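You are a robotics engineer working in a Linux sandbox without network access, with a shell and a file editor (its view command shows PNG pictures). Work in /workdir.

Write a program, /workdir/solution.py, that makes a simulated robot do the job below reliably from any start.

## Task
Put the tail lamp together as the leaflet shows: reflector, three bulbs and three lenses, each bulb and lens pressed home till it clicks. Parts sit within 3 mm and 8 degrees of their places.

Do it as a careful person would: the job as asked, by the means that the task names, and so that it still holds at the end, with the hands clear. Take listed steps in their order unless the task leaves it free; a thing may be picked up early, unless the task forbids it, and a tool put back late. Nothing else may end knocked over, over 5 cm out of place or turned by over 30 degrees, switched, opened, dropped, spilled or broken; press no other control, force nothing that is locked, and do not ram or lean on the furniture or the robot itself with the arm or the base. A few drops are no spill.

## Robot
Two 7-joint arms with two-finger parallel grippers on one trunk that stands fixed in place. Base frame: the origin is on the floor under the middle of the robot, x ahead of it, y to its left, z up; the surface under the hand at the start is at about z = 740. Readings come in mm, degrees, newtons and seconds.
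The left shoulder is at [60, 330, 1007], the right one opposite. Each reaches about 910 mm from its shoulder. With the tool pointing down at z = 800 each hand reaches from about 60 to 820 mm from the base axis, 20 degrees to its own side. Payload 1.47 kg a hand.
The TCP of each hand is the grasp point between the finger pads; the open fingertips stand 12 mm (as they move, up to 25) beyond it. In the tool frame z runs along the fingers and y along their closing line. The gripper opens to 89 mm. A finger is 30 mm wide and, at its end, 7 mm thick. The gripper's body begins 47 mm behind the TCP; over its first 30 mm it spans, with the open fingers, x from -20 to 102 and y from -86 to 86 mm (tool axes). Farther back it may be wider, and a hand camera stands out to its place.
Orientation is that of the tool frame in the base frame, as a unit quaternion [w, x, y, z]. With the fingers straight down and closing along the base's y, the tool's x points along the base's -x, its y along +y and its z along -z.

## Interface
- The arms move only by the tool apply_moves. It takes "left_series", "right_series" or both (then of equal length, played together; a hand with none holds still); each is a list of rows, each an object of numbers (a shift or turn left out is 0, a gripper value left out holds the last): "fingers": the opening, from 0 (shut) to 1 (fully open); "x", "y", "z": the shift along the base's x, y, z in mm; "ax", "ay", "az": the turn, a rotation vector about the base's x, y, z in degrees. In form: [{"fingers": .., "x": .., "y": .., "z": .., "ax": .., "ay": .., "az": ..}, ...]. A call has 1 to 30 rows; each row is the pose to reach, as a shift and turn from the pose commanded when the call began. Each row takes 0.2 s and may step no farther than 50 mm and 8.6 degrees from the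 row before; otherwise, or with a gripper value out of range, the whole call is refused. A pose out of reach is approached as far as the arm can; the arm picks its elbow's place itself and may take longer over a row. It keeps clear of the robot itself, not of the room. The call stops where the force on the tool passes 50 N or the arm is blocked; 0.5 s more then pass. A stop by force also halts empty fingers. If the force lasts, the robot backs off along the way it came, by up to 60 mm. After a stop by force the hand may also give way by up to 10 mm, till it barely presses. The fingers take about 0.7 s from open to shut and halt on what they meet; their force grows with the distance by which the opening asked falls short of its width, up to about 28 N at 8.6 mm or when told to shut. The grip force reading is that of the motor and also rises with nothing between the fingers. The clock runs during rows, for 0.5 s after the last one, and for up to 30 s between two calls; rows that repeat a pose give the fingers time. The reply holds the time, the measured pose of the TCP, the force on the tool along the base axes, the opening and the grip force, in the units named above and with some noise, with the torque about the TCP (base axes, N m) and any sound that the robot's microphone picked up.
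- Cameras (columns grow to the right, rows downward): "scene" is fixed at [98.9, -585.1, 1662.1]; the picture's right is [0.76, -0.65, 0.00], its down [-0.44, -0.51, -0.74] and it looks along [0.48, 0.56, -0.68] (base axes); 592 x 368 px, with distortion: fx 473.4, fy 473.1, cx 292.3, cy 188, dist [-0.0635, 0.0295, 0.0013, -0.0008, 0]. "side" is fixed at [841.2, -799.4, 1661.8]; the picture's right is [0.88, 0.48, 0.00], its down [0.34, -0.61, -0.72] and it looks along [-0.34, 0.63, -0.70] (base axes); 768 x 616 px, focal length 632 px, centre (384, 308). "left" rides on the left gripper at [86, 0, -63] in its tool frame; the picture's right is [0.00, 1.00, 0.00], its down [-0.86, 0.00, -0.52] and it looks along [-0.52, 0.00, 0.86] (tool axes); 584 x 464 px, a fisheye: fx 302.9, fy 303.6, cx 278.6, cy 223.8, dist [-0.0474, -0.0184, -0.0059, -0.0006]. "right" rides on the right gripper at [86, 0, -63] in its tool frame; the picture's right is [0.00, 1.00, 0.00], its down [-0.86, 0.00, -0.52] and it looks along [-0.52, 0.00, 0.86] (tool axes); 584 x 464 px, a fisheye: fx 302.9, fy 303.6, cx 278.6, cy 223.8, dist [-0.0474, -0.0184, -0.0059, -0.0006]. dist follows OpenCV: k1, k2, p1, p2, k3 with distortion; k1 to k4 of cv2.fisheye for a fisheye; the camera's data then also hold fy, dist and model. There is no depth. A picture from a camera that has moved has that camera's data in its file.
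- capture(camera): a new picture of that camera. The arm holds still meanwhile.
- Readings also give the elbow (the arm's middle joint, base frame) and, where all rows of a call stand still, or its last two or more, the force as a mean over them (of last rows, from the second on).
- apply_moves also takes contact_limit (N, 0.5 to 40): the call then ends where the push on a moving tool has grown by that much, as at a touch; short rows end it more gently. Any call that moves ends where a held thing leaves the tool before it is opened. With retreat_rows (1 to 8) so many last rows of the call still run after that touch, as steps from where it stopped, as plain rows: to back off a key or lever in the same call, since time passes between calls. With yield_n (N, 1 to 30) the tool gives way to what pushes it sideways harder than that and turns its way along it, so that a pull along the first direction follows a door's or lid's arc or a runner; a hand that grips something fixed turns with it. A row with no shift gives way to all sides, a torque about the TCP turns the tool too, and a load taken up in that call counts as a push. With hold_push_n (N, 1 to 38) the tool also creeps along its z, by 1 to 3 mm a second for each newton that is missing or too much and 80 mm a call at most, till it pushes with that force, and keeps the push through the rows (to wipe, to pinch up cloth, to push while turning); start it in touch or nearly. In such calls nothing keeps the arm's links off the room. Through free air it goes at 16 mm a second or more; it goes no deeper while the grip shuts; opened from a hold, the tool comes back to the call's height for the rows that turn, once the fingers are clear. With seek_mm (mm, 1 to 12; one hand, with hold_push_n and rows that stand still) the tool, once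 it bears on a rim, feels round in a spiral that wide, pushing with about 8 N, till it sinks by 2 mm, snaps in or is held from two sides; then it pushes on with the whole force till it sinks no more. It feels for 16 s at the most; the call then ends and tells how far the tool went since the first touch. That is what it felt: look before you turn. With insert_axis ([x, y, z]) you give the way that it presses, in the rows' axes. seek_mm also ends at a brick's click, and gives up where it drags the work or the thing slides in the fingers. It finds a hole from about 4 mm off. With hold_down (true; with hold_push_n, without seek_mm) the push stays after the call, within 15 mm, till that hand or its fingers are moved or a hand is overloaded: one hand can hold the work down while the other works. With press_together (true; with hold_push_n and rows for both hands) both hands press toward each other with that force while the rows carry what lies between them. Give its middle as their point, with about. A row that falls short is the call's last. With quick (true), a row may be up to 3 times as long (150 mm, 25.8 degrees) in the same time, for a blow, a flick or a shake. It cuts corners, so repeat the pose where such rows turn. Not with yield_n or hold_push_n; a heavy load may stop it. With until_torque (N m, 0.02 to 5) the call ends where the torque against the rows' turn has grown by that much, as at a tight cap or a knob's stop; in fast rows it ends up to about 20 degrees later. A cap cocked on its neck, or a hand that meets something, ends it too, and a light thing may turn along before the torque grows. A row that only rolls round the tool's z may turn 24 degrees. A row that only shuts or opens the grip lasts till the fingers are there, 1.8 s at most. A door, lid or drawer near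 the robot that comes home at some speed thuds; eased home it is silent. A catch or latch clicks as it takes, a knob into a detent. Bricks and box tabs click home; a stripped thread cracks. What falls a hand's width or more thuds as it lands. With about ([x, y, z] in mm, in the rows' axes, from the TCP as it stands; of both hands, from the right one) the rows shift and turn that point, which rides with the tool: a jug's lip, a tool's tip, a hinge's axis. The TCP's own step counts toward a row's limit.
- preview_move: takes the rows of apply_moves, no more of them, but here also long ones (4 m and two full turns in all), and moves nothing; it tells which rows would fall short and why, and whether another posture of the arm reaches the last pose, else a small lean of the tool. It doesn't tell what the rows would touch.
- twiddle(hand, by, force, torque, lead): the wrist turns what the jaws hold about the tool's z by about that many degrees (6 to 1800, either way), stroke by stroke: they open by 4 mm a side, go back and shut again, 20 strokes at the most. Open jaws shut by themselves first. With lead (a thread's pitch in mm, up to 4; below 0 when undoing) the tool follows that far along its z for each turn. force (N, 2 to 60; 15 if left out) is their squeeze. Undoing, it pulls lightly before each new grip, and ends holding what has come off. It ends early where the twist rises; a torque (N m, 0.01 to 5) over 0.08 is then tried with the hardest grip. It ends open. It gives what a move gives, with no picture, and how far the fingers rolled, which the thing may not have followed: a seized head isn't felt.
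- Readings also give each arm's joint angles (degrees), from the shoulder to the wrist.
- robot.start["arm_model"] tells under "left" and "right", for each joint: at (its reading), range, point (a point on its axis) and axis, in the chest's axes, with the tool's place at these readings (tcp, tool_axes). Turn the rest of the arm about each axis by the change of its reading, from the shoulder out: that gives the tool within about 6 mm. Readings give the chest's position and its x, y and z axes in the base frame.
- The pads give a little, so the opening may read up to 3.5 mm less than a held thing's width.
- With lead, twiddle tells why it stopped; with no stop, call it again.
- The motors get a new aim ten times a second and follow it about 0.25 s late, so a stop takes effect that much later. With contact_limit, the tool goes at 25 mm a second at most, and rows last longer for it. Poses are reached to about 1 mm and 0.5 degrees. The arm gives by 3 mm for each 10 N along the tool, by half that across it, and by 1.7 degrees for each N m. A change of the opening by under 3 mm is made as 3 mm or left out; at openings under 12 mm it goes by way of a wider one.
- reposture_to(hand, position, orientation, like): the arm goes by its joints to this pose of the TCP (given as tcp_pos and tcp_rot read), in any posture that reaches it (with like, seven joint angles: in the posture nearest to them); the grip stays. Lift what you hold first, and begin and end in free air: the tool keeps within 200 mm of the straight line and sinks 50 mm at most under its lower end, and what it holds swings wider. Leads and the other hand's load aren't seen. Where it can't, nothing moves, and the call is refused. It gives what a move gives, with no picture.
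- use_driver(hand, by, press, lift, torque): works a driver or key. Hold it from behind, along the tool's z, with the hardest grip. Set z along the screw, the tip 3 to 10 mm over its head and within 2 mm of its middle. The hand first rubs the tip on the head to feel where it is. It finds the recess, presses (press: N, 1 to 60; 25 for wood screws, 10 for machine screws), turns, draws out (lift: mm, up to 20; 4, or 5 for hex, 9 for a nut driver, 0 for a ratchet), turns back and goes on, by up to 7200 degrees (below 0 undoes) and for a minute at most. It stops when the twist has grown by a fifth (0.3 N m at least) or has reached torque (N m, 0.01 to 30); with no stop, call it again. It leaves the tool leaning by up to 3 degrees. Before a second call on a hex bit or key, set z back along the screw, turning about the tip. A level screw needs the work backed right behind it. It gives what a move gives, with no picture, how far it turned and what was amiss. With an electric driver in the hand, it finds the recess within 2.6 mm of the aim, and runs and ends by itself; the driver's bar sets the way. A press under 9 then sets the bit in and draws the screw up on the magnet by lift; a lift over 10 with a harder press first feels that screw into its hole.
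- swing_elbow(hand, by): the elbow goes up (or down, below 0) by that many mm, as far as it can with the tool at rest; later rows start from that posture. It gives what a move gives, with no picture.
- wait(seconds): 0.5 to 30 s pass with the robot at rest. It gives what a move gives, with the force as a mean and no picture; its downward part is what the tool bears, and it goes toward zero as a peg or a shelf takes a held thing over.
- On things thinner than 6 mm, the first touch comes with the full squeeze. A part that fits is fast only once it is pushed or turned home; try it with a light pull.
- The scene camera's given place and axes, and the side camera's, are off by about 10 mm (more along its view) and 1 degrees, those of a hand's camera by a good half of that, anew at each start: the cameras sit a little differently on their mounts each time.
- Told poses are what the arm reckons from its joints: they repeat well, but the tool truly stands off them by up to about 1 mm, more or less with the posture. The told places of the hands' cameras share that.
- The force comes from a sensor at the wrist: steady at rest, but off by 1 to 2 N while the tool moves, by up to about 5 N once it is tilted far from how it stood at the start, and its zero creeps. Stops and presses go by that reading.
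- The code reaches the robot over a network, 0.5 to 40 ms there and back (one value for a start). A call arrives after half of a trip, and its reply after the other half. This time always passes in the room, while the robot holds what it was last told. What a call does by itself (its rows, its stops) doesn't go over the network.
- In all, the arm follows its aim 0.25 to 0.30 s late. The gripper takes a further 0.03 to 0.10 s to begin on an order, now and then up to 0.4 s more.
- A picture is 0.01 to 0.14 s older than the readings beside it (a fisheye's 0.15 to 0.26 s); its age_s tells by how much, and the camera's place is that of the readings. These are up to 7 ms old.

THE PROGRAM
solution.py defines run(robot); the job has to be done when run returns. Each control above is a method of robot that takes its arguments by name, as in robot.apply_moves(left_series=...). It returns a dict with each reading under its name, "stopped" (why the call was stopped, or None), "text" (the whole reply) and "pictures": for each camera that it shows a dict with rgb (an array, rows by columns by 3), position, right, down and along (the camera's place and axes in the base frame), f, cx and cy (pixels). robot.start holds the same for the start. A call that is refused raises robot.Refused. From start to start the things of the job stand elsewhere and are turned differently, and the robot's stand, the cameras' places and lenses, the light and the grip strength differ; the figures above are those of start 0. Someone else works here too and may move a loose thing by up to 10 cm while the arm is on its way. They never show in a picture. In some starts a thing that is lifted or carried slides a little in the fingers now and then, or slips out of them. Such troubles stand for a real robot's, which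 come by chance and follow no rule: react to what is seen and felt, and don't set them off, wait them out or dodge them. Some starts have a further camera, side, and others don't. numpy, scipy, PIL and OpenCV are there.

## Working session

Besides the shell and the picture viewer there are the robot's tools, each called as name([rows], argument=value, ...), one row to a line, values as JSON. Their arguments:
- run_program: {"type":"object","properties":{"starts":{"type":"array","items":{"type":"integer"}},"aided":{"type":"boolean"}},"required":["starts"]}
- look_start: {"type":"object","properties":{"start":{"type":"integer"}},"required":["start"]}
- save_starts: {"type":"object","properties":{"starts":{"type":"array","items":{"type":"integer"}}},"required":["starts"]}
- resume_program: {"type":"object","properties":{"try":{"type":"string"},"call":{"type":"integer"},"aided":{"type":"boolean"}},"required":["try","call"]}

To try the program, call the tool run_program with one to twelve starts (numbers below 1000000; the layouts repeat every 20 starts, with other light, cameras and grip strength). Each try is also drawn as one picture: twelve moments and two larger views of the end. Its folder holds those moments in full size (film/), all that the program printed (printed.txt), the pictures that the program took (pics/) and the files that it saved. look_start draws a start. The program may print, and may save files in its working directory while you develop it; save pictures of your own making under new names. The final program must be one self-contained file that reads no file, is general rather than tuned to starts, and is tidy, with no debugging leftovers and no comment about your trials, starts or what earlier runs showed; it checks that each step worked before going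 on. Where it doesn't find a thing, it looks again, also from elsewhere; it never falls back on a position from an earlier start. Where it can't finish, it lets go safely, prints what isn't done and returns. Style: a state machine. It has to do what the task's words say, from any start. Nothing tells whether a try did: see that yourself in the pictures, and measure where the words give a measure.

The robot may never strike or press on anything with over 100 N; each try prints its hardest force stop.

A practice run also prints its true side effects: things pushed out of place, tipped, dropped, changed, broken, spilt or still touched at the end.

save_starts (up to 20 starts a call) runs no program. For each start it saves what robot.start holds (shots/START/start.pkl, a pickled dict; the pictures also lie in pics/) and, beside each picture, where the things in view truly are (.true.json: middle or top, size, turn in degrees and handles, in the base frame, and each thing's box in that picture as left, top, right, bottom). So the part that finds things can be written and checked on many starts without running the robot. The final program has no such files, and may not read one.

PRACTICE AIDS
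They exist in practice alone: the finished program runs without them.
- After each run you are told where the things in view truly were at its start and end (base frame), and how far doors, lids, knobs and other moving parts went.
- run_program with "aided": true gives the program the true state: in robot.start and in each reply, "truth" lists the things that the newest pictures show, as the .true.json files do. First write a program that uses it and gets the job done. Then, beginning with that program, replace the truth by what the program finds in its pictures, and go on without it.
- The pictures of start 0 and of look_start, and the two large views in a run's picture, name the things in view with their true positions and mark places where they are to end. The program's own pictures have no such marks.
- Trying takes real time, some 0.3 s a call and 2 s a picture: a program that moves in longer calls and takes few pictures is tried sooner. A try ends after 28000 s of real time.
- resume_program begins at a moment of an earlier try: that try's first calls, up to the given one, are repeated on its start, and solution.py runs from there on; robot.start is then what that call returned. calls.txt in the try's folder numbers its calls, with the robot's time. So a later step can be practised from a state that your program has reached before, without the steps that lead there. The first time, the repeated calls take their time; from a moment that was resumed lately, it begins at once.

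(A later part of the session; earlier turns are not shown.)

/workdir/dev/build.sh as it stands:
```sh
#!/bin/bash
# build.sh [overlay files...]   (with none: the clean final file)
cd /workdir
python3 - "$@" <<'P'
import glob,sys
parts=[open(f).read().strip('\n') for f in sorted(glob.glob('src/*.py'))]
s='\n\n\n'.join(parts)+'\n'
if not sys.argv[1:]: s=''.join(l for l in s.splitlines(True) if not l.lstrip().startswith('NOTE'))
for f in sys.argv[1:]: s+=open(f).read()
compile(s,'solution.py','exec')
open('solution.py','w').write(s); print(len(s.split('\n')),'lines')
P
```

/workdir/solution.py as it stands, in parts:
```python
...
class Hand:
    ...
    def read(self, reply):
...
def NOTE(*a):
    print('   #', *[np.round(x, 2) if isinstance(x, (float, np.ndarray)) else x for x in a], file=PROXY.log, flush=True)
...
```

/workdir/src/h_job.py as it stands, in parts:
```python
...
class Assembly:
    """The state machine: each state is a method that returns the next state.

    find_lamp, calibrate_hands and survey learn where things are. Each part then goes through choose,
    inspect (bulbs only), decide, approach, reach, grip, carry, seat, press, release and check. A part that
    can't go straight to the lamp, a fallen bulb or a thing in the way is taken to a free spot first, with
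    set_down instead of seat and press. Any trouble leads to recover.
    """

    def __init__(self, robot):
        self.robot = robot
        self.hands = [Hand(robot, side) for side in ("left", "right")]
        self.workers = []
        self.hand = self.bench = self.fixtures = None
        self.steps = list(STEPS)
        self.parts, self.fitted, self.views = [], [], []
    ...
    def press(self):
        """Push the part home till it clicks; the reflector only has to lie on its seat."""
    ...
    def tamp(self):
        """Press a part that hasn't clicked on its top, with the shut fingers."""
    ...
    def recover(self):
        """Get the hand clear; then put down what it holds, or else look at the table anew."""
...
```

```bash
cd /workdir && python3 - <<'P'
def sub(f,a,b):
    s=open(f).read(); assert s.count(a)==1,(f,a,s.count(a)); open(f,'w').write(s.replace(a,b))
sub('src/h_job.py','''A part that
    can't go straight to the lamp, a fallen bulb or a thing in the way is taken to a free spot first, with
    set_down instead of seat and press. Any trouble leads to recover.
''','''A part that
    can't go straight to the lamp, or a thing in its way, is taken to a free spot first, with set_down
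    instead of seat and press. One that hasn't clicked goes through tamp. Any trouble leads to recover.
''')
P
dev/build.sh && diff backup/clean_034.py solution.py; grep -c "NOTE\|truth" solution.py; python3 -m pyflakes solution.py 2>&1 | head; awk 'length>130' solution.py | wc -l
```

```text
1707 lines
496c496
<         return bearing(self.axes[:, 1]) - 90
---
>         return bearing(-self.axes[:, 2]) if self.lying else bearing(self.axes[:, 1]) - 90
534a535,538
>     def moved_to(self, spot):
>         """As it stands or lies, on another spot of the table."""
>         return self.shifted(np.r_[spot - self.middle, 0, 0, 0]).resting_at(spot[2])
> 
626c630
<     ways = np.array([[*level(bearing(sight)), 0, 0, 0], [*UP, 0, 0, 0]])[:1 if part.kind.blade else 2]
---
>     ways = np.array([[*level(bearing(view.axes[:, 1]) - 90), 0, 0, 0], [*UP, 0, 0, 0]])[:1 if part.kind.blade else 2]
807c811
<     """A lying bulb fitted to close pictures, with its slight tilt, and the way round that shows a blade."""
---
>     """A lying bulb fitted to close pictures: the way round that shows a blade, its slight tilt and the blade's roll."""
814,815c818,819
<         evidence = np.max(sum(blade_evidence(view, fitted) for view in views)) / len(views)
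<         fits.append((evidence + 2 * share, fitted))
---
>         evidence = np.mean([blade_evidence(view, fitted) for view in views], 0)
>         fits.append((evidence.max() + 2 * share, replace(fitted, axes=fitted.axes @ frame(BLADE_YAWS[evidence.argmax()]))))
1111,1113c1115,1123
<     """Grips of a lying bulb that lean toward its blade, so that the hand can stand it up on the table."""
<     pitches = np.array([30.0, 35, 40, 45, -45, -50, -55, -60])
<     points = bulb.place(np.outer(PAD_HALF_WIDTH * np.cos(np.radians(pitches)) + 3.5, UP))
---
>     """Grips of a lying bulb that lean toward its blade, so that the hand can turn it upright and put it in its socket.
> 
>     The pads leave so much of it bare above the foot; the less they then hold of its straight glass, the worse.
>     """
>     kind = bulb.kind
>     pitches, bare = grid([30, 35, 40, 45, -45, -50, -55, -60, -65, -70], [3.5, kind.grip - 0.8]).T
>     slant = np.radians(np.abs(pitches))
>     held = max(kind.waist) - bare - 2 * PAD_HALF_WIDTH * np.cos(slant) + (kind.radius - PAD_OVER_TABLE) / np.tan(slant)
>     points = bulb.place(np.outer(bare + PAD_HALF_WIDTH * np.cos(slant), UP))
1115,1116c1125,1126
<     poses = pad_poses(points, bulb.yaw + 180 * (pitches < 0), pitches, 0 * pitches, bulb.kind.width)
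<     return [Grips(poses, bulb.kind.width, 0.1 * np.abs(np.abs(pitches) - 45))]
---
>     poses = pad_poses(points, bulb.yaw + 180 * (pitches < 0), pitches, 0 * pitches, kind.width)
>     return [Grips(poses, kind.width, 2.5 * np.maximum(5 - held, 0))]
1143c1153
<     fits = (room > 1.5) & (distance_to(support, pads).min(1) > 1)
---
>     fits = (room > 1.5) & (distance_to(support[1:], pads).min(1) > 1)
1151c1161
<     The lamp's obstacles begin with the table; the pads may come close to the rest only at a goal on the lamp.
---
>     The lamp's obstacles begin with the table; the pads may come close to the others only at a goal on the lamp.
1180,1181c1190,1191
< def free_spots(bench, kind, obstacles, count):
<     """Roomy points of the table near the lamp, well apart, in the bench's frame."""
---
> def free_spots(bench, part, obstacles, count):
>     """Roomy points of the table for a part, well apart, in the bench's frame; for a fallen bulb, nearer to the robot."""
1183,1184c1193,1195
<     room = distance_to(obstacles[1:], from_bench(bench, spots) + 8 * UP) - np.hypot(*kind.half) - kind.radius
<     scores = np.where(room > 12, np.minimum(room, 60) - 0.02 * np.abs(spots[:, 1]) - 0.15 * np.abs(spots[:, 0] + 30), -np.inf)
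---
>     room = distance_to(obstacles[1:], from_bench(bench, spots) + 8 * UP) - np.hypot(*part.kind.half) - part.kind.radius
>     remoteness = 0.02 * np.abs(spots[:, 1]) + (0.3 * spots[:, 0] if part.lying else 0.15 * np.abs(spots[:, 0] + 30))
>     scores = np.where(room > 12, np.minimum(room, 60) - remoteness, -np.inf)
1208,1209c1219,1220
<     can't go straight to the lamp, a fallen bulb or a thing in the way is taken to a free spot first, with
<     set_down instead of seat and press. Any trouble leads to recover.
---
>     can't go straight to the lamp, or a thing in its way, is taken to a free spot first, with set_down
>     instead of seat and press. One that hasn't clicked goes through tamp. Any trouble leads to recover.
1271c1282
<         way = None if part.lying else self.way_to(part, home.all_round(180 if keyed else 15), *without)
---
>         way = self.way_to(part, home.all_round(180 if keyed else 15), *without)
1277c1288,1289
<         for spot in free_spots(self.bench, kind, self.obstacles(part), 6):
---
>         period = 24 if lying else 6 if kind.keyed else 1
>         for spot in free_spots(self.bench, part, self.obstacles(part), 8 if lying else 6):
1279c1291
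<             goals = lying_bulb(kind, spot, 0).all_round(30) if lying else standing
---
>             goals = part.moved_to(spot).all_round(15) if lying else standing
1282,1288c1294,1297
<             if lying:
<                 onward = [merit_of(self.way_to(goal.on(self.bench), standing, part)) - 5 for goal in goals]
<             elif kind.keyed and not part.lying:
<                 onward = 2 * [merit_of(self.way_home(goal.on(self.bench), step, True, part)) for goal in goals[:6]]
<             else:
<                 onward = 12 * [merit_of(self.way_home(goals[0].on(self.bench), step, False, part))]
<             way = self.way_to(part, [goal for goal, merit in zip(goals, onward) if merit > max(onward) - 3], *without)
---
>             onward = [merit_of(self.way_home(goal.on(self.bench), step, kind.keyed, part)) for goal in goals[:period]]
>             if lying and max(onward) < -50:
>                 onward = [merit_of(self.way_to(goal.on(self.bench), standing[::3], part)) - 55 for goal in goals]
>             way = self.way_to(part, [goal for k, goal in enumerate(goals) if onward[k % period] > max(onward) - 3], *without)
1293,1297c1302,1311
<         """The next transfer of the chosen part: home if that can be done, or else by way of the table."""
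<         way = self.way_home(part, self.step, part.kind.keyed, *without) or self.way_by_table(part, False, self.step, *without)
<         just_laid = self.transfer and self.transfer.goal.lying and self.transfer.goal.block().distance(part.middle) < 10
<         if part.lying and merit_of(way) < (-50 if just_laid else 8):
<             way = max(way, self.way_by_table(part, True, self.step, *without), key=merit_of)
---
>         """The next transfer of the chosen part: home if that can be done, or else by way of the table.
> 
>         A fallen bulb may be laid down more handily first. It is stood on the table only as a last resort.
>         """
>         way = self.way_home(part, self.step, part.kind.keyed, *without)
>         if part.lying and merit_of(way) < 8:
>             detour = self.way_by_table(part, True, self.step, *without)
>             way = detour if merit_of(detour) > merit_of(way) + 5 else way
>         if not way or part.lying and way.merit < -25:
>             way = self.way_by_table(part, False, self.step, *without) or way
1313,1314c1327,1328
<         spots = [from_bench(self.bench, spot[None])[0] for spot in free_spots(self.bench, part.kind, self.obstacles(), 3)]
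<         goals = [goal for spot in spots for goal in part.shifted(np.r_[(spot - part.middle)[:2], 0, 0, 0, 0]).all_round(90)]
---
>         spots = [from_bench(self.bench, spot[None])[0] for spot in free_spots(self.bench, part, self.obstacles(), 3)]
>         goals = [goal for spot in spots for goal in part.moved_to(spot).all_round(90)]
1470,1471c1484,1485
<         pairings = [[(merit_of(self.way_home(part, step, kind.boxy)), part, step) for part, step in zip(parts, order)]
<                     for order in itertools.permutations(steps)]
---
>         pairings = [[(merit_of(self.way_home(part, step, kind.boxy or part.lying)), part, step)
>                      for part, step in zip(parts, order)] for order in itertools.permutations(steps)]
1483c1497
<             spots = bulb.place(grid([bulb.kind.radius / 2], [0], np.array([0.5, 0, 1]) * bulb.kind.height))
---
>             spots = bulb.place(np.outer([0.5, 0, 1], bulb.kind.height * UP)) + bulb.kind.radius / 2 * UP
0
python3.13: No module named pyflakes
0
```

run_program(starts=[142,143,144,145,146,147,148,149,150,151,152,153])

```text
start 142: the program ran to its end; ended at 506 s after 375 calls; force stops 0; side effects: none; picture: runs/038_start142/film.png
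truly, at the start (base frame, mm): reflector bowl middle [711.0, 257.0, 748.0], turned 87.0 degrees; stop lamp bulb middle [773.0, -60.0, 758.0], turned 178.0 degrees; tail lamp lens middle [636.0, 359.0, 765.0], turned -69.0 degrees; indicator bulb middle [640.0, -138.0, 755.0], turned -159.0 degrees; indicator bulb middle [538.0, -145.0, 755.0], turned -156.0 degrees; indicator lens middle [752.0, -177.0, 765.0], turned -48.0 degrees; indicator lens middle [568.0, 133.0, 765.0], turned -126.0 degrees; bright drive sprocket middle [720.0, -515.0, 757.0], turned -90.0 degrees; door middle [51.0, 572.0, 999.0], turned to 0.0 degrees (shut 0.0, open 100.0); sprocket board middle [720.0, -515.0, 747.0], turned -90.0 degrees
truly, at the end (base frame, mm): reflector bowl middle [690.0, 49.0, 794.0], turned 147.0 degrees; stop lamp bulb middle [690.0, 50.0, 806.0], turned -88.0 degrees; tail lamp lens middle [690.0, 50.0, 805.0], turned -90.0 degrees; indicator bulb middle [690.0, -50.0, 803.0], turned -87.0 degrees; indicator bulb middle [690.0, 150.0, 803.0], turned -89.0 degrees; indicator lens middle [690.0, -50.0, 805.0], turned -48.0 degrees; indicator lens middle [690.0, 150.0, 805.0], turned -126.0 degrees; bright drive sprocket middle [720.0, -515.0, 757.0], turned -90.0 degrees; sprocket board middle [720.0, -515.0, 747.0], turned -90.0 degrees; bulb holder middle [585.0, -120.0, 748.0], turned -90.0 degrees; door middle [51.0, 572.0, 999.0], turned to 0.0 degrees (shut 0.0, open 100.0)
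truly, parts that move: door turns from 0 (shut) to 100 (open) degrees: 0 at the start, 0 to 0 on the way, 0 at the end
The reflector lies on its seat.
The stop bulb has clicked home.
The indicator bulb has clicked home.
The indicator bulb has clicked home.
The tail lens has clicked home.
The indicator lens has clicked home.
The indicator lens has clicked home.

start 143: the program ran to its end; ended at 512 s after 373 calls; force stops 0; side effects: none; picture: runs/038_start143/film.png
truly, at the start (base frame, mm): reflector bowl middle [339.0, 554.0, 748.0], turned -17.0 degrees; stop lamp bulb middle [435.0, 427.0, 758.0], turned 50.0 degrees; tail lamp lens middle [248.0, 710.0, 765.0], turned -28.0 degrees; indicator bulb middle [662.0, 453.0, 755.0], turned 82.0 degrees; indicator bulb middle [406.0, 394.0, 755.0], turned 152.0 degrees; indicator lens middle [815.0, 434.0, 765.0], turned 133.0 degrees; indicator lens middle [671.0, 305.0, 765.0], turned -84.0 degrees; lamp leaflet middle [654.0, 707.0, 873.0], turned -37.0 degrees
truly, at the end (base frame, mm): reflector bowl middle [524.0, 452.0, 794.0], turned -40.0 degrees; stop lamp bulb middle [523.0, 453.0, 806.0], turned 137.0 degrees; tail lamp lens middle [523.0, 453.0, 805.0], turned -45.0 degrees; indicator bulb middle [594.0, 382.0, 803.0], turned 134.0 degrees; indicator bulb middle [452.0, 523.0, 803.0], turned 137.0 degrees; indicator lens middle [452.0, 523.0, 805.0], turned 103.0 degrees; indicator lens middle [594.0, 382.0, 805.0], turned -84.0 degrees; lamp leaflet middle [654.0, 707.0, 873.0], turned -37.0 degrees; bulb holder middle [569.0, 258.0, 748.0], turned -45.0 degrees
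carry: the reflector slipped out of the fingers
The reflector lies on its seat.
The stop bulb has clicked home.
The indicator bulb has clicked home.
The indicator bulb has clicked home.
The tail lens has clicked home.
The indicator lens has clicked home.
The indicator lens has clicked home.

start 144: the program ran to its end; ended at 487 s after 363 calls; force stops 0; side effects: none; picture: runs/038_start144/film.png
truly, at the start (base frame, mm): reflector bowl middle [734.0, 260.0, 748.0], turned 88.0 degrees; stop lamp bulb middle [611.0, -21.0, 758.0], turned -151.0 degrees; tail lamp lens middle [585.0, 141.0, 765.0], turned -106.0 degrees; indicator bulb middle [541.0, 28.0, 755.0], turned 117.0 degrees; indicator bulb middle [533.0, -100.0, 755.0], turned 177.0 degrees; indicator lens middle [693.0, -208.0, 765.0], turned 126.0 degrees; indicator lens middle [662.0, -312.0, 765.0], turned 144.0 degrees; bulb holder middle [585.0, -170.0, 748.0], turned -90.0 degrees
truly, at the end (base frame, mm): reflector bowl middle [690.0, -1.0, 794.0], turned 88.0 degrees; stop lamp bulb middle [690.0, 0.0, 806.0], turned -91.0 degrees; tail lamp lens middle [690.0, 0.0, 805.0], turned -90.0 degrees; indicator bulb middle [690.0, -100.0, 803.0], turned 89.0 degrees; indicator bulb middle [690.0, 100.0, 803.0], turned 92.0 degrees; indicator lens middle [690.0, -100.0, 805.0], turned 125.0 degrees; indicator lens middle [690.0, 100.0, 805.0], turned 84.0 degrees; bulb holder middle [585.0, -170.0, 748.0], turned -90.0 degrees; bright drive sprocket middle [720.0, -565.0, 757.0], turned -90.0 degrees; sprocket board middle [720.0, -565.0, 747.0], turned -90.0 degrees; door middle [51.0, 522.0, 999.0], turned to 0.0 degrees (shut 0.0, open 100.0)
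truly, parts that move: door turns from 0 (shut) to 100 (open) degrees: 0 at the start, 0 to 0 on the way, 0 at the end
The reflector lies on its seat.
The stop bulb has clicked home.
The indicator bulb has clicked home.
The indicator bulb has clicked home.
The tail lens has clicked home.
The indicator lens has clicked home.
The indicator lens has clicked home.

start 145: the program ran to its end; ended at 481 s after 363 calls; force stops 0; side effects: none; picture: runs/038_start145/film.png
truly, at the start (base frame, mm): reflector bowl middle [693.0, 270.0, 748.0], turned 151.0 degrees; stop lamp bulb middle [600.0, 8.0, 758.0], turned -51.0 degrees; tail lamp lens middle [606.0, 280.0, 765.0], turned 88.0 degrees; indicator bulb middle [797.0, -89.0, 755.0], turned -155.0 degrees; indicator bulb middle [740.0, -216.0, 755.0], turned 178.0 degrees; indicator lens middle [608.0, 64.0, 765.0], turned -86.0 degrees; indicator lens middle [679.0, -194.0, 765.0], turned -163.0 degrees; bulb holder middle [585.0, -120.0, 748.0], turned -90.0 degrees
truly, at the end (base frame, mm): reflector bowl middle [690.0, 49.0, 794.0], turned -179.0 degrees; tail lamp lens middle [690.0, 50.0, 805.0], turned 90.0 degrees; indicator bulb middle [690.0, 150.0, 803.0], turned -91.0 degrees; indicator bulb middle [690.0, -50.0, 803.0], turned 89.0 degrees; indicator lens middle [690.0, 150.0, 805.0], turned -86.0 degrees; indicator lens middle [690.0, -50.0, 805.0], turned 151.0 degrees; bright drive sprocket middle [720.0, -515.0, 757.0], turned -90.0 degrees; sprocket board middle [720.0, -515.0, 747.0], turned -90.0 degrees; bulb holder middle [585.0, -120.0, 748.0], turned -90.0 degrees; door middle [51.0, 572.0, 999.0], turned to 0.0 degrees (shut 0.0, open 100.0)
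truly, parts that move: door turns from 0 (shut) to 100 (open) degrees: 0 at the start, 0 to 0 on the way, 0 at the end
The reflector lies on its seat.
The stop bulb has clicked home.
The indicator bulb has clicked home.
The indicator bulb has clicked home.
The tail lens has clicked home.
The indicator lens has clicked home.
The indicator lens has clicked home.

start 146: the program ran to its end; ended at 485 s after 360 calls; force stops 0; side effects: none; picture: runs/038_start146/film.png
truly, at the start (base frame, mm): reflector bowl middle [592.0, 115.0, 748.0], turned -53.0 degrees; stop lamp bulb middle [660.0, -197.0, 758.0], turned 62.0 degrees; tail lamp lens middle [707.0, 308.0, 765.0], turned 59.0 degrees; indicator bulb middle [548.0, -16.0, 755.0], turned -109.0 degrees; indicator bulb middle [659.0, -153.0, 755.0], turned 20.0 degrees; indicator lens middle [730.0, -168.0, 765.0], turned 10.0 degrees; indicator lens middle [767.0, -45.0, 765.0], turned -28.0 degrees; bulb holder middle [585.0, -120.0, 748.0], turned -90.0 degrees
truly, at the end (base frame, mm): reflector bowl middle [690.0, 50.0, 794.0], turned -82.0 degrees; stop lamp bulb middle [690.0, 50.0, 806.0], turned 89.0 degrees; tail lamp lens middle [690.0, 50.0, 805.0], turned 90.0 degrees; indicator bulb middle [690.0, 150.0, 803.0], turned -92.0 degrees; indicator bulb middle [690.0, -50.0, 803.0], turned 89.0 degrees; indicator lens middle [690.0, -50.0, 805.0], turned 10.0 degrees; indicator lens middle [690.0, 150.0, 805.0], turned 2.0 degrees; bright drive sprocket middle [720.0, -515.0, 757.0], turned -90.0 degrees; sprocket board middle [720.0, -515.0, 747.0], turned -90.0 degrees; bulb holder middle [585.0, -120.0, 748.0], turned -90.0 degrees; door middle [51.0,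 572.0, 999.0], turned to 0.0 degrees (shut 0.0, open 100.0)
truly, parts that move: door turns from 0 (shut) to 100 (open) degrees: 0 at the start, 0 to 0 on the way, 0 at the end
The reflector lies on its seat.
The stop bulb has clicked home.
The indicator bulb has clicked home.
The indicator bulb has clicked home.
The tail lens has clicked home.
The indicator lens has clicked home.
The indicator lens has clicked home.

start 147: the program ran to its end; ended at 608 s after 423 calls; force stops 0; side effects: none; picture: runs/038_start147/film.png
truly, at the start (base frame, mm): reflector bowl middle [710.0, 292.0, 748.0], turned 18.0 degrees; stop lamp bulb middle [600.0, -285.0, 758.0], turned 5.0 degrees; tail lamp lens middle [607.0, 276.0, 765.0], turned -134.0 degrees; indicator bulb middle [586.0, -54.0, 755.0], turned -150.0 degrees; indicator bulb middle [633.0, -70.0, 755.0], turned -138.0 degrees; indicator lens middle [841.0, -273.0, 765.0], turned 44.0 degrees; indicator lens middle [607.0, 13.0, 765.0], turned 61.0 degrees; bulb holder middle [585.0, -170.0, 748.0], turned -90.0 degrees
truly, at the end (base frame, mm): reflector bowl middle [690.0, -1.0, 794.0], turned 78.0 degrees; stop lamp bulb middle [690.0, 0.0, 806.0], turned 91.0 degrees; tail lamp lens middle [690.0, 0.0, 805.0], turned -90.0 degrees; indicator bulb middle [690.0, 100.0, 803.0], turned -87.0 degrees; indicator bulb middle [690.0, -100.0, 803.0], turned 88.0 degrees; indicator lens middle [690.0, 100.0, 805.0], turned -1.0 degrees; indicator lens middle [690.0, -100.0, 805.0], turned 61.0 degrees; bulb holder middle [585.0, -170.0, 748.0], turned -90.0 degrees; bright drive sprocket middle [720.0, -565.0, 757.0], turned -90.0 degrees; sprocket board middle [720.0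, -565.0, 747.0], turned -90.0 degrees; door middle [51.0, 522.0, 999.0], turned to 0.0 degrees (shut 0.0, open 100.0)
truly, parts that move: door turns from 0 (shut) to 100 (open) degrees: 0 at the start, 0 to 0 on the way, 0 at the end
The reflector lies on its seat.
The stop bulb has clicked home.
The indicator bulb has clicked home.
The indicator bulb has clicked home.
The tail lens has clicked home.
The indicator lens has clicked home.
reach: the indicator lens is no longer where it was
The indicator lens has clicked home.

start 148: the program ran to its end; ended at 600 s after 439 calls; force stops 0; side effects: none; picture: runs/038_start148/film.png
truly, at the start (base frame, mm): reflector bowl middle [771.0, 274.0, 748.0], turned 161.0 degrees; stop lamp bulb middle [594.0, 65.0, 758.0], turned 132.0 degrees; tail lamp lens middle [664.0, 276.0, 765.0], turned 135.0 degrees; indicator bulb middle [764.0, -91.0, 755.0], turned -124.0 degrees; indicator bulb middle [750.0, -239.0, 755.0], turned 3.0 degrees; indicator lens middle [602.0, -263.0, 765.0], turned -15.0 degrees; indicator lens middle [721.0, -176.0, 765.0], turned 8.0 degrees; bulb holder middle [585.0, -120.0, 748.0], turned -90.0 degrees
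truly, at the end (base frame, mm): reflector bowl middle [689.0, 50.0, 794.0], turned 162.0 degrees; stop lamp bulb middle [690.0, 50.0, 806.0], turned 89.0 degrees; tail lamp lens middle [690.0, 50.0, 805.0], turned 90.0 degrees; indicator bulb middle [690.0, 150.0, 803.0], turned -92.0 degrees; indicator bulb middle [690.0, -50.0, 803.0], turned 88.0 degrees; indicator lens middle [690.0, 150.0, 805.0], turned -45.0 degrees; indicator lens middle [690.0, -50.0, 805.0], turned 8.0 degrees; bright drive sprocket middle [720.0, -515.0, 757.0], turned -90.0 degrees; sprocket board middle [720.0, -515.0, 747.0], turned -90.0 degrees; bulb holder middle [585.0, -120.0, 748.0], turned -90.0 degrees; door middle [51.0, 572.0, 999.0], turned to 0.0 degrees (shut 0.0, open 100.0)
truly, parts that move: door turns from 0 (shut) to 100 (open) degrees: 0 at the start, 0 to 0 on the way, 0 at the end
The reflector lies on its seat.
The stop bulb has clicked home.
The indicator bulb has clicked home.
The indicator bulb has clicked home.
reach: the tail lens is no longer where it was
The tail lens has clicked home.
The indicator lens has clicked home.
The indicator lens has clicked home.

start 149: the program ran to its end; ended at 473 s after 354 calls; force stops 0; side effects: none; picture: runs/038_start149/film.png
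truly, at the start (base frame, mm): reflector bowl middle [752.0, 344.0, 748.0], turned 158.0 degrees; stop lamp bulb middle [581.0, 325.0, 758.0], turned 171.0 degrees; tail lamp lens middle [609.0, 423.0, 765.0], turned 31.0 degrees; indicator bulb middle [567.0, 91.0, 755.0], turned 33.0 degrees; indicator bulb middle [653.0, -117.0, 755.0], turned -144.0 degrees; indicator lens middle [774.0, 226.0, 765.0], turned 149.0 degrees; indicator lens middle [584.0, 195.0, 765.0], turned -84.0 degrees; bulb holder middle [585.0, -70.0, 748.0], turned -90.0 degrees
truly, at the end (base frame, mm): reflector bowl middle [691.0, 99.0, 794.0], turned 158.0 degrees; stop lamp bulb middle [690.0, 100.0, 806.0], turned 90.0 degrees; tail lamp lens middle [690.0, 100.0, 805.0], turned 90.0 degrees; indicator bulb middle [690.0, 0.0, 803.0], turned -92.0 degrees; indicator lens middle [690.0, 0.0, 805.0], turned 149.0 degrees; indicator lens middle [690.0, 200.0, 805.0], turned -80.0 degrees; bright drive sprocket middle [720.0, -465.0, 757.0], turned -90.0 degrees; sprocket board middle [720.0, -465.0, 747.0], turned -90.0 degrees; bulb holder middle [585.0, -70.0, 748.0], turned -90.0 degrees
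The reflector lies on its seat.
The stop bulb has clicked home.
The indicator bulb has clicked home.
The indicator bulb has clicked home.
The tail lens has clicked home.
The indicator lens has clicked home.
The indicator lens has clicked home.

start 150: the program ran to its end; ended at 528 s after 389 calls; force stops 0; side effects: none; picture: runs/038_start150/film.png
truly, at the start (base frame, mm): reflector bowl middle [635.0, 297.0, 748.0], turned -14.0 degrees; stop lamp bulb middle [524.0, -218.0, 758.0], turned -163.0 degrees; tail lamp lens middle [579.0, 123.0, 765.0], turned -161.0 degrees; indicator bulb middle [701.0, 233.0, 755.0], turned 112.0 degrees; indicator bulb middle [746.0, -188.0, 755.0], turned 39.0 degrees; indicator lens middle [778.0, -20.0, 765.0], turned 106.0 degrees; indicator lens middle [686.0, -166.0, 765.0], turned 17.0 degrees; bulb holder middle [585.0, -120.0, 748.0], turned -90.0 degrees
truly, at the end (base frame, mm): reflector bowl middle [690.0, 49.0, 794.0], turned -75.0 degrees; stop lamp bulb middle [690.0, 50.0, 806.0], turned -89.0 degrees; tail lamp lens middle [690.0, 50.0, 805.0], turned -90.0 degrees; indicator bulb middle [690.0, 150.0, 803.0], turned 91.0 degrees; indicator bulb middle [690.0, -50.0, 803.0], turned 89.0 degrees; indicator lens middle [690.0, 150.0, 805.0], turned 166.0 degrees; indicator lens middle [690.0, -50.0, 805.0], turned 16.0 degrees; bright drive sprocket middle [720.0, -515.0, 757.0], turned -90.0 degrees; sprocket board middle [720.0, -515.0, 747.0], turned -90.0 degrees; bulb holder middle [585.0, -120.0, 748.0], turned -90.0 degrees; door middle [51.0, 572.0, 999.0], turned to 0.0 degrees (shut 0.0, open 100.0)
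truly, parts that move: door turns from 0 (shut) to 100 (open) degrees: 0 at the start, 0 to 0 on the way, 0 at the end
The reflector lies on its seat.
The stop bulb has clicked home.
The indicator bulb has clicked home.
The indicator bulb has clicked home.
The tail lens has clicked home.
The indicator lens has clicked home.
The indicator lens has clicked home.

start 151: the program ran to its end; ended at 482 s after 362 calls; force stops 0; side effects: none; picture: runs/038_start151/film.png
truly, at the start (base frame, mm): reflector bowl middle [601.0, 270.0, 748.0], turned 99.0 degrees; stop lamp bulb middle [566.0, 102.0, 758.0], turned 139.0 degrees; tail lamp lens middle [706.0, 259.0, 765.0], turned -109.0 degrees; indicator bulb middle [591.0, -241.0, 755.0], turned -94.0 degrees; indicator bulb middle [590.0, 58.0, 755.0], turned -159.0 degrees; indicator lens middle [689.0, -160.0, 765.0], turned -18.0 degrees; indicator lens middle [778.0, 80.0, 765.0], turned 79.0 degrees; bulb holder middle [585.0, -120.0, 748.0], turned -90.0 degrees; door middle [51.0, 572.0, 999.0], turned to 0.0 degrees (shut 0.0, open 100.0)
truly, at the end (base frame, mm): reflector bowl middle [691.0, 50.0, 794.0], turned 54.0 degrees; stop lamp bulb middle [690.0, 50.0, 806.0], turned 90.0 degrees; tail lamp lens middle [690.0, 50.0, 805.0], turned -90.0 degrees; indicator bulb middle [690.0, -50.0, 803.0], turned -89.0 degrees; indicator bulb middle [690.0, 150.0, 803.0], turned -89.0 degrees; indicator lens middle [690.0, -50.0, 805.0], turned -18.0 degrees; indicator lens middle [690.0, 150.0, 805.0], turned 79.0 degrees; bright drive sprocket middle [720.0, -515.0, 757.0], turned -90.0 degrees; sprocket board middle [720.0, -515.0, 747.0], turned -90.0 degrees; bulb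 holder middle [585.0, -120.0, 748.0], turned -90.0 degrees; door middle [51.0, 572.0, 999.0], turned to 0.0 degrees (shut 0.0, open 100.0)
truly, parts that move: door turns from 0 (shut) to 100 (open) degrees: 0 at the start, 0 to 0 on the way, 0 at the end
The reflector lies on its seat.
The stop bulb has clicked home.
The indicator bulb has clicked home.
The indicator bulb has clicked home.
The tail lens has clicked home.
The indicator lens has clicked home.
The indicator lens has clicked home.

start 152: the program ran to its end; ended at 598 s after 422 calls; force stops 0; side effects: none; picture: runs/038_start152/film.png
truly, at the start (base frame, mm): reflector bowl middle [724.0, 262.0, 748.0], turned -11.0 degrees; stop lamp bulb middle [692.0, -170.0, 758.0], turned 32.0 degrees; tail lamp lens middle [580.0, 276.0, 765.0], turned -130.0 degrees; indicator bulb middle [594.0, -247.0, 755.0], turned -79.0 degrees; indicator bulb middle [618.0, 144.0, 755.0], turned 107.0 degrees; indicator lens middle [576.0, 56.0, 765.0], turned -101.0 degrees; indicator lens middle [763.0, -131.0, 765.0], turned 55.0 degrees; bright drive sprocket middle [720.0, -515.0, 757.0], turned -90.0 degrees; sprocket board middle [720.0, -515.0, 747.0], turned -90.0 degrees; distance tube middle [660.0, -855.0, 762.0], turned -90.0 degrees
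truly, at the end (base frame, mm): reflector bowl middle [691.0, 49.0, 794.0], turned -26.0 degrees; stop lamp bulb middle [690.0, 50.0, 806.0], turned 92.0 degrees; tail lamp lens middle [690.0, 50.0, 805.0], turned -90.0 degrees; indicator bulb middle [690.0, -50.0, 803.0], turned -88.0 degrees; indicator bulb middle [690.0, 150.0, 803.0], turned 90.0 degrees; indicator lens middle [690.0, 150.0, 805.0], turned -86.0 degrees; indicator lens middle [690.0, -50.0, 805.0], turned 99.0 degrees; bright drive sprocket middle [720.0, -515.0, 757.0], turned -90.0 degrees; sprocket board middle [720.0, -515.0, 747.0], turned -90.0 degrees; bulb holder middle [585.0, -120.0, 748.0], turned -90.0 degrees; door middle [51.0, 572.0, 999.0], turned to 0.0 degrees (shut 0.0, open 100.0)
truly, parts that move: door turns from 0 (shut) to 100 (open) degrees: 0 at the start, 0 to 0 on the way, 0 at the end
The reflector lies on its seat.
approach: the indicator lens is no longer where it was
The stop bulb has clicked home.
The indicator bulb has clicked home.
The indicator bulb has clicked home.
The tail lens has clicked home.
The indicator lens has clicked home.
The indicator lens has clicked home.

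start 153: the program ran to its end; ended at 555 s after 440 calls; force stops 0; side effects: none; picture: runs/038_start153/film.png
truly, at the start (base frame, mm): reflector bowl middle [410.0, 648.0, 748.0], turned 112.0 degrees; stop lamp bulb middle [562.0, 527.0, 758.0], turned -38.0 degrees; tail lamp lens middle [374.0, 450.0, 765.0], turned 121.0 degrees; indicator bulb middle [450.0, 358.0, 755.0], turned -89.0 degrees; indicator bulb middle [656.0, 167.0, 755.0], turned -135.0 degrees; indicator lens middle [655.0, 459.0, 765.0], turned -42.0 degrees; indicator lens middle [751.0, 293.0, 765.0], turned 27.0 degrees; bulb holder middle [569.0, 258.0, 748.0], turned -45.0 degrees; lamp leaflet middle [734.0, 596.0, 873.0], turned -47.0 degrees
truly, at the end (base frame, mm): reflector bowl middle [524.0, 453.0, 794.0], turned 113.0 degrees; stop lamp bulb middle [523.0, 453.0, 806.0], turned -47.0 degrees; tail lamp lens middle [523.0, 453.0, 805.0], turned 135.0 degrees; indicator bulb middle [453.0, 523.0, 803.0], turned -45.0 degrees; indicator bulb middle [594.0, 382.0, 803.0], turned -44.0 degrees; indicator lens middle [453.0, 523.0, 805.0], turned -42.0 degrees; indicator lens middle [594.0, 382.0, 805.0], turned 27.0 degrees; bulb holder middle [569.0, 258.0, 748.0], turned -45.0 degrees; lamp leaflet middle [734.0, 596.0, 873.0], turned -47.0 degrees
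The reflector lies on its seat.
The stop bulb has clicked home.
The indicator bulb has clicked home.
The indicator bulb has clicked home.
seat: the tail lens doesn't go in
The tail lens has clicked home.
The indicator lens has clicked home.
The indicator lens has clicked home.
```

```bash
cd /workdir && cp solution.py backup/clean_038.py && cp -r src backup/src_038 && cmp solution.py runs/038_start142/solution.py && echo same && wc -l solution.py && ls runs/038_start153 && cat runs/038_start153/printed.txt
```

```text
same
1706 solution.py
calls.txt
film
film.png
pics
printed.txt
solution.py
The reflector lies on its seat.
The stop bulb has clicked home.
The indicator bulb has clicked home.
The indicator bulb has clicked home.
seat: the tail lens doesn't go in
The tail lens has clicked home.
The indicator lens has clicked home.
The indicator lens has clicked home.
```

```bash
cd /workdir && cat runs/038_start143/printed.txt; ls runs/038_start143; grep -n "open(\|np.load\|pickle\|truth\|NOTE\|imwrite\|imread" solution.py
```

```text
carry: the reflector slipped out of the fingers
The reflector lies on its seat.
The stop bulb has clicked home.
The indicator bulb has clicked home.
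The indicator bulb has clicked home.
The tail lens has clicked home.
The indicator lens has clicked home.
The indicator lens has clicked home.
calls.txt
film
film.png
pics
printed.txt
solution.py
```

View /workdir/runs/038_start153/film.png

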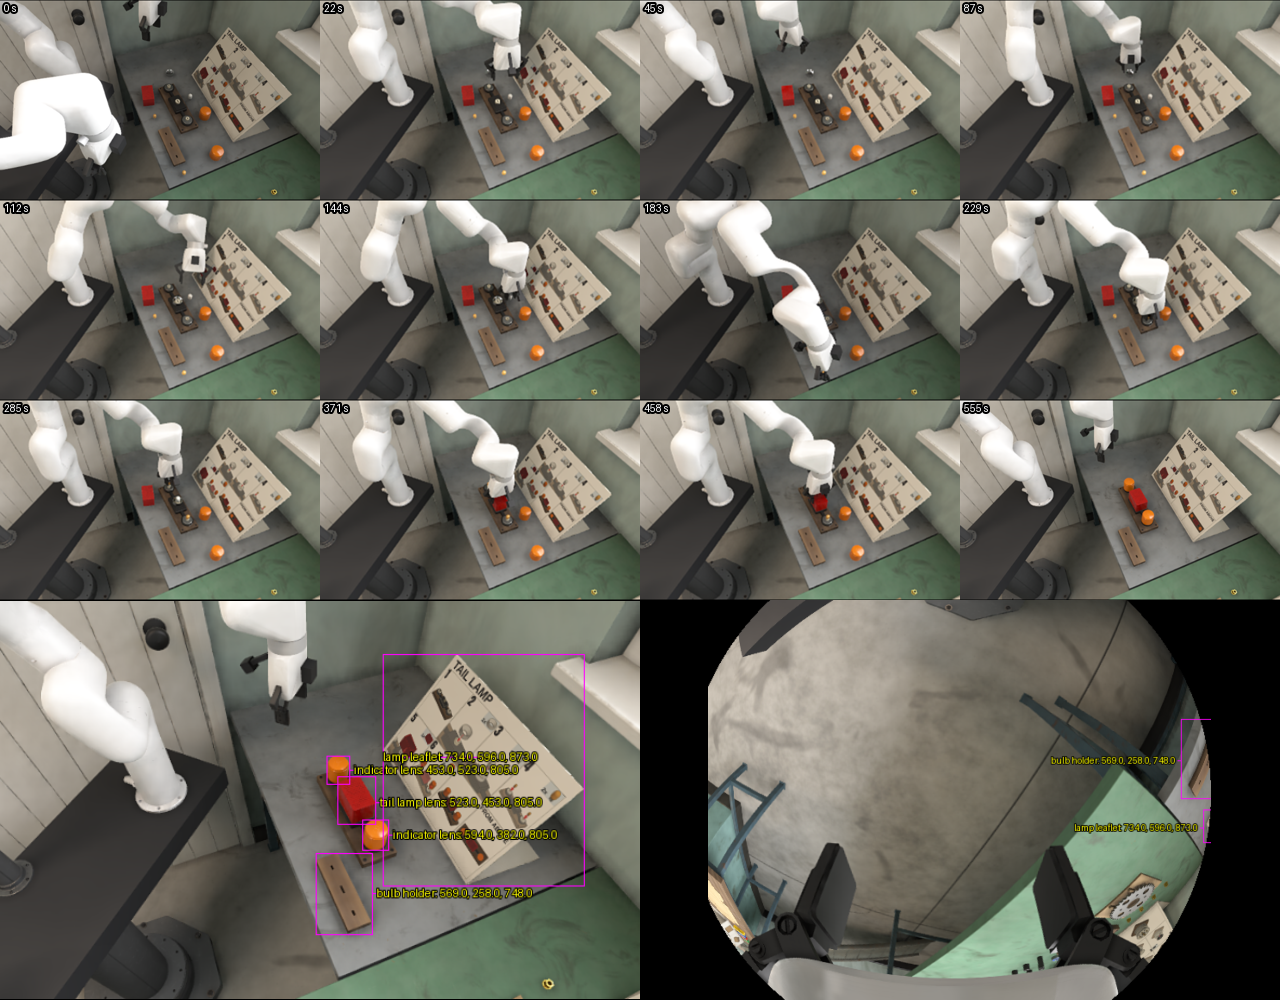

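```bash
cd /workdir && cat runs/038_start153/calls.txt | cut -c1-220 | tail -130; ls runs/038_start153/pics | tail -50
```

```text
311 401.6 s apply_moves
312 402.9 s apply_moves
313 403.8 s apply_moves
314 404.8 s apply_moves
315 406.3 s apply_moves
316 407.5 s apply_moves
317 408.5 s wait
318 408.5 s capture
319 412.8 s reposture_to
320 413.8 s wait
321 413.8 s capture
322 414.8 s apply_moves
323 415.9 s apply_moves
324 416.9 s apply_moves
325 417.9 s wait
326 417.9 s capture
327 420.7 s apply_moves
328 421.7 s wait
329 421.7 s capture
330 423.3 s apply_moves
331 425.3 s apply_moves
332 427.1 s reposture_to
333 428.3 s apply_moves
334 429.2 s apply_moves
335 430.2 s wait
336 430.2 s capture
337 431.4 s apply_moves
338 434.5 s apply_moves
339 435.8 s apply_moves
340 436.9 s apply_moves
341 438.1 s apply_moves
342 439.2 s apply_moves
343 440.2 s apply_moves
344 441.2 s apply_moves
345 442.1 s apply_moves
346 443.2 s apply_moves
347 444.3 s apply_moves
348 445.5 s apply_moves
349 446.4 s apply_moves
350 447.4 s apply_moves
351 448.4 s apply_moves
352 449.5 s apply_moves
353 450.7 s apply_moves
354 451.9 s apply_moves
355 453.0 s apply_moves
356 454.2 s apply_moves
357 455.3 s apply_moves
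358 456.5 s apply_moves
359 457.6 s apply_moves
360 458.8 s apply_moves
361 459.9 s apply_moves
362 461.1 s apply_moves
363 462.1 s apply_moves
364 463.6 s apply_moves
365 464.6 s apply_moves
366 465.6 s wait
367 465.6 s capture
368 469.5 s reposture_to
369 470.6 s wait
370 470.6 s capture
371 471.8 s apply_moves
372 472.9 s apply_moves
373 473.9 s apply_moves
374 474.9 s wait
375 474.9 s capture
376 477.7 s apply_moves
377 478.7 s wait
378 478.7 s capture
379 480.3 s apply_moves
380 482.3 s apply_moves
381 483.9 s reposture_to
382 485.1 s apply_moves
383 486.1 s apply_moves
384 487.1 s wait
385 487.1 s capture
386 488.2 s apply_moves
387 491.2 s apply_moves
388 493.4 s apply_moves
389 494.5 s apply_moves
390 495.7 s apply_moves
391 496.8 s apply_moves
392 498.0 s apply_moves
393 499.1 s apply_moves
394 500.3 s apply_moves
395 501.2 s apply_moves
396 502.8 s apply_moves
397 504.0 s apply_moves
398 505.0 s wait
399 505.0 s capture
400 508.1 s reposture_to
401 509.1 s wait
402 509.1 s capture
403 510.3 s apply_moves
404 511.4 s apply_moves
405 512.4 s apply_moves
406 513.4 s wait
407 513.4 s capture
408 516.2 s apply_moves
409 517.2 s wait
410 517.2 s capture
411 518.4 s apply_moves
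412 520.1 s apply_moves
413 522.2 s apply_moves
414 524.0 s reposture_to
415 525.1 s apply_moves
416 526.1 s apply_moves
417 527.1 s wait
418 527.1 s capture
419 528.2 s apply_moves
420 531.2 s apply_moves
421 532.8 s apply_moves
422 534.0 s apply_moves
423 535.1 s apply_moves
424 536.1 s apply_moves
425 537.0 s apply_moves
426 538.0 s apply_moves
427 539.9 s apply_moves
428 541.1 s apply_moves
429 542.2 s apply_moves
430 543.4 s apply_moves
431 544.5 s apply_moves
432 545.7 s apply_moves
433 546.9 s apply_moves
434 548.0 s apply_moves
435 549.0 s apply_moves
436 550.5 s apply_moves
437 551.7 s apply_moves
438 552.7 s wait
439 552.7 s capture
440 555.3 s reposture_to
223_left.json
223_left.png
229_left.json
229_left.png
232_left.json
232_left.png
239_left.json
239_left.png
253_left.json
253_left.png
257_left.json
257_left.png
262_left.json
262_left.png
265_left.json
265_left.png
273_left.json
273_left.png
357_left.json
357_left.png
361_left.json
361_left.png
366_left.json
366_left.png
369_left.json
369_left.png
376_left.json
376_left.png
409_left.json
409_left.png
412_left.json
412_left.png
417_left.json
417_left.png
420_left.json
420_left.png
428_left.json
428_left.png
442_left.json
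442_left.png
446_left.json
446_left.png
451_left.json
451_left.png
454_left.json
454_left.png
462_left.json
462_left.png
484_left.json
484_left.png
```

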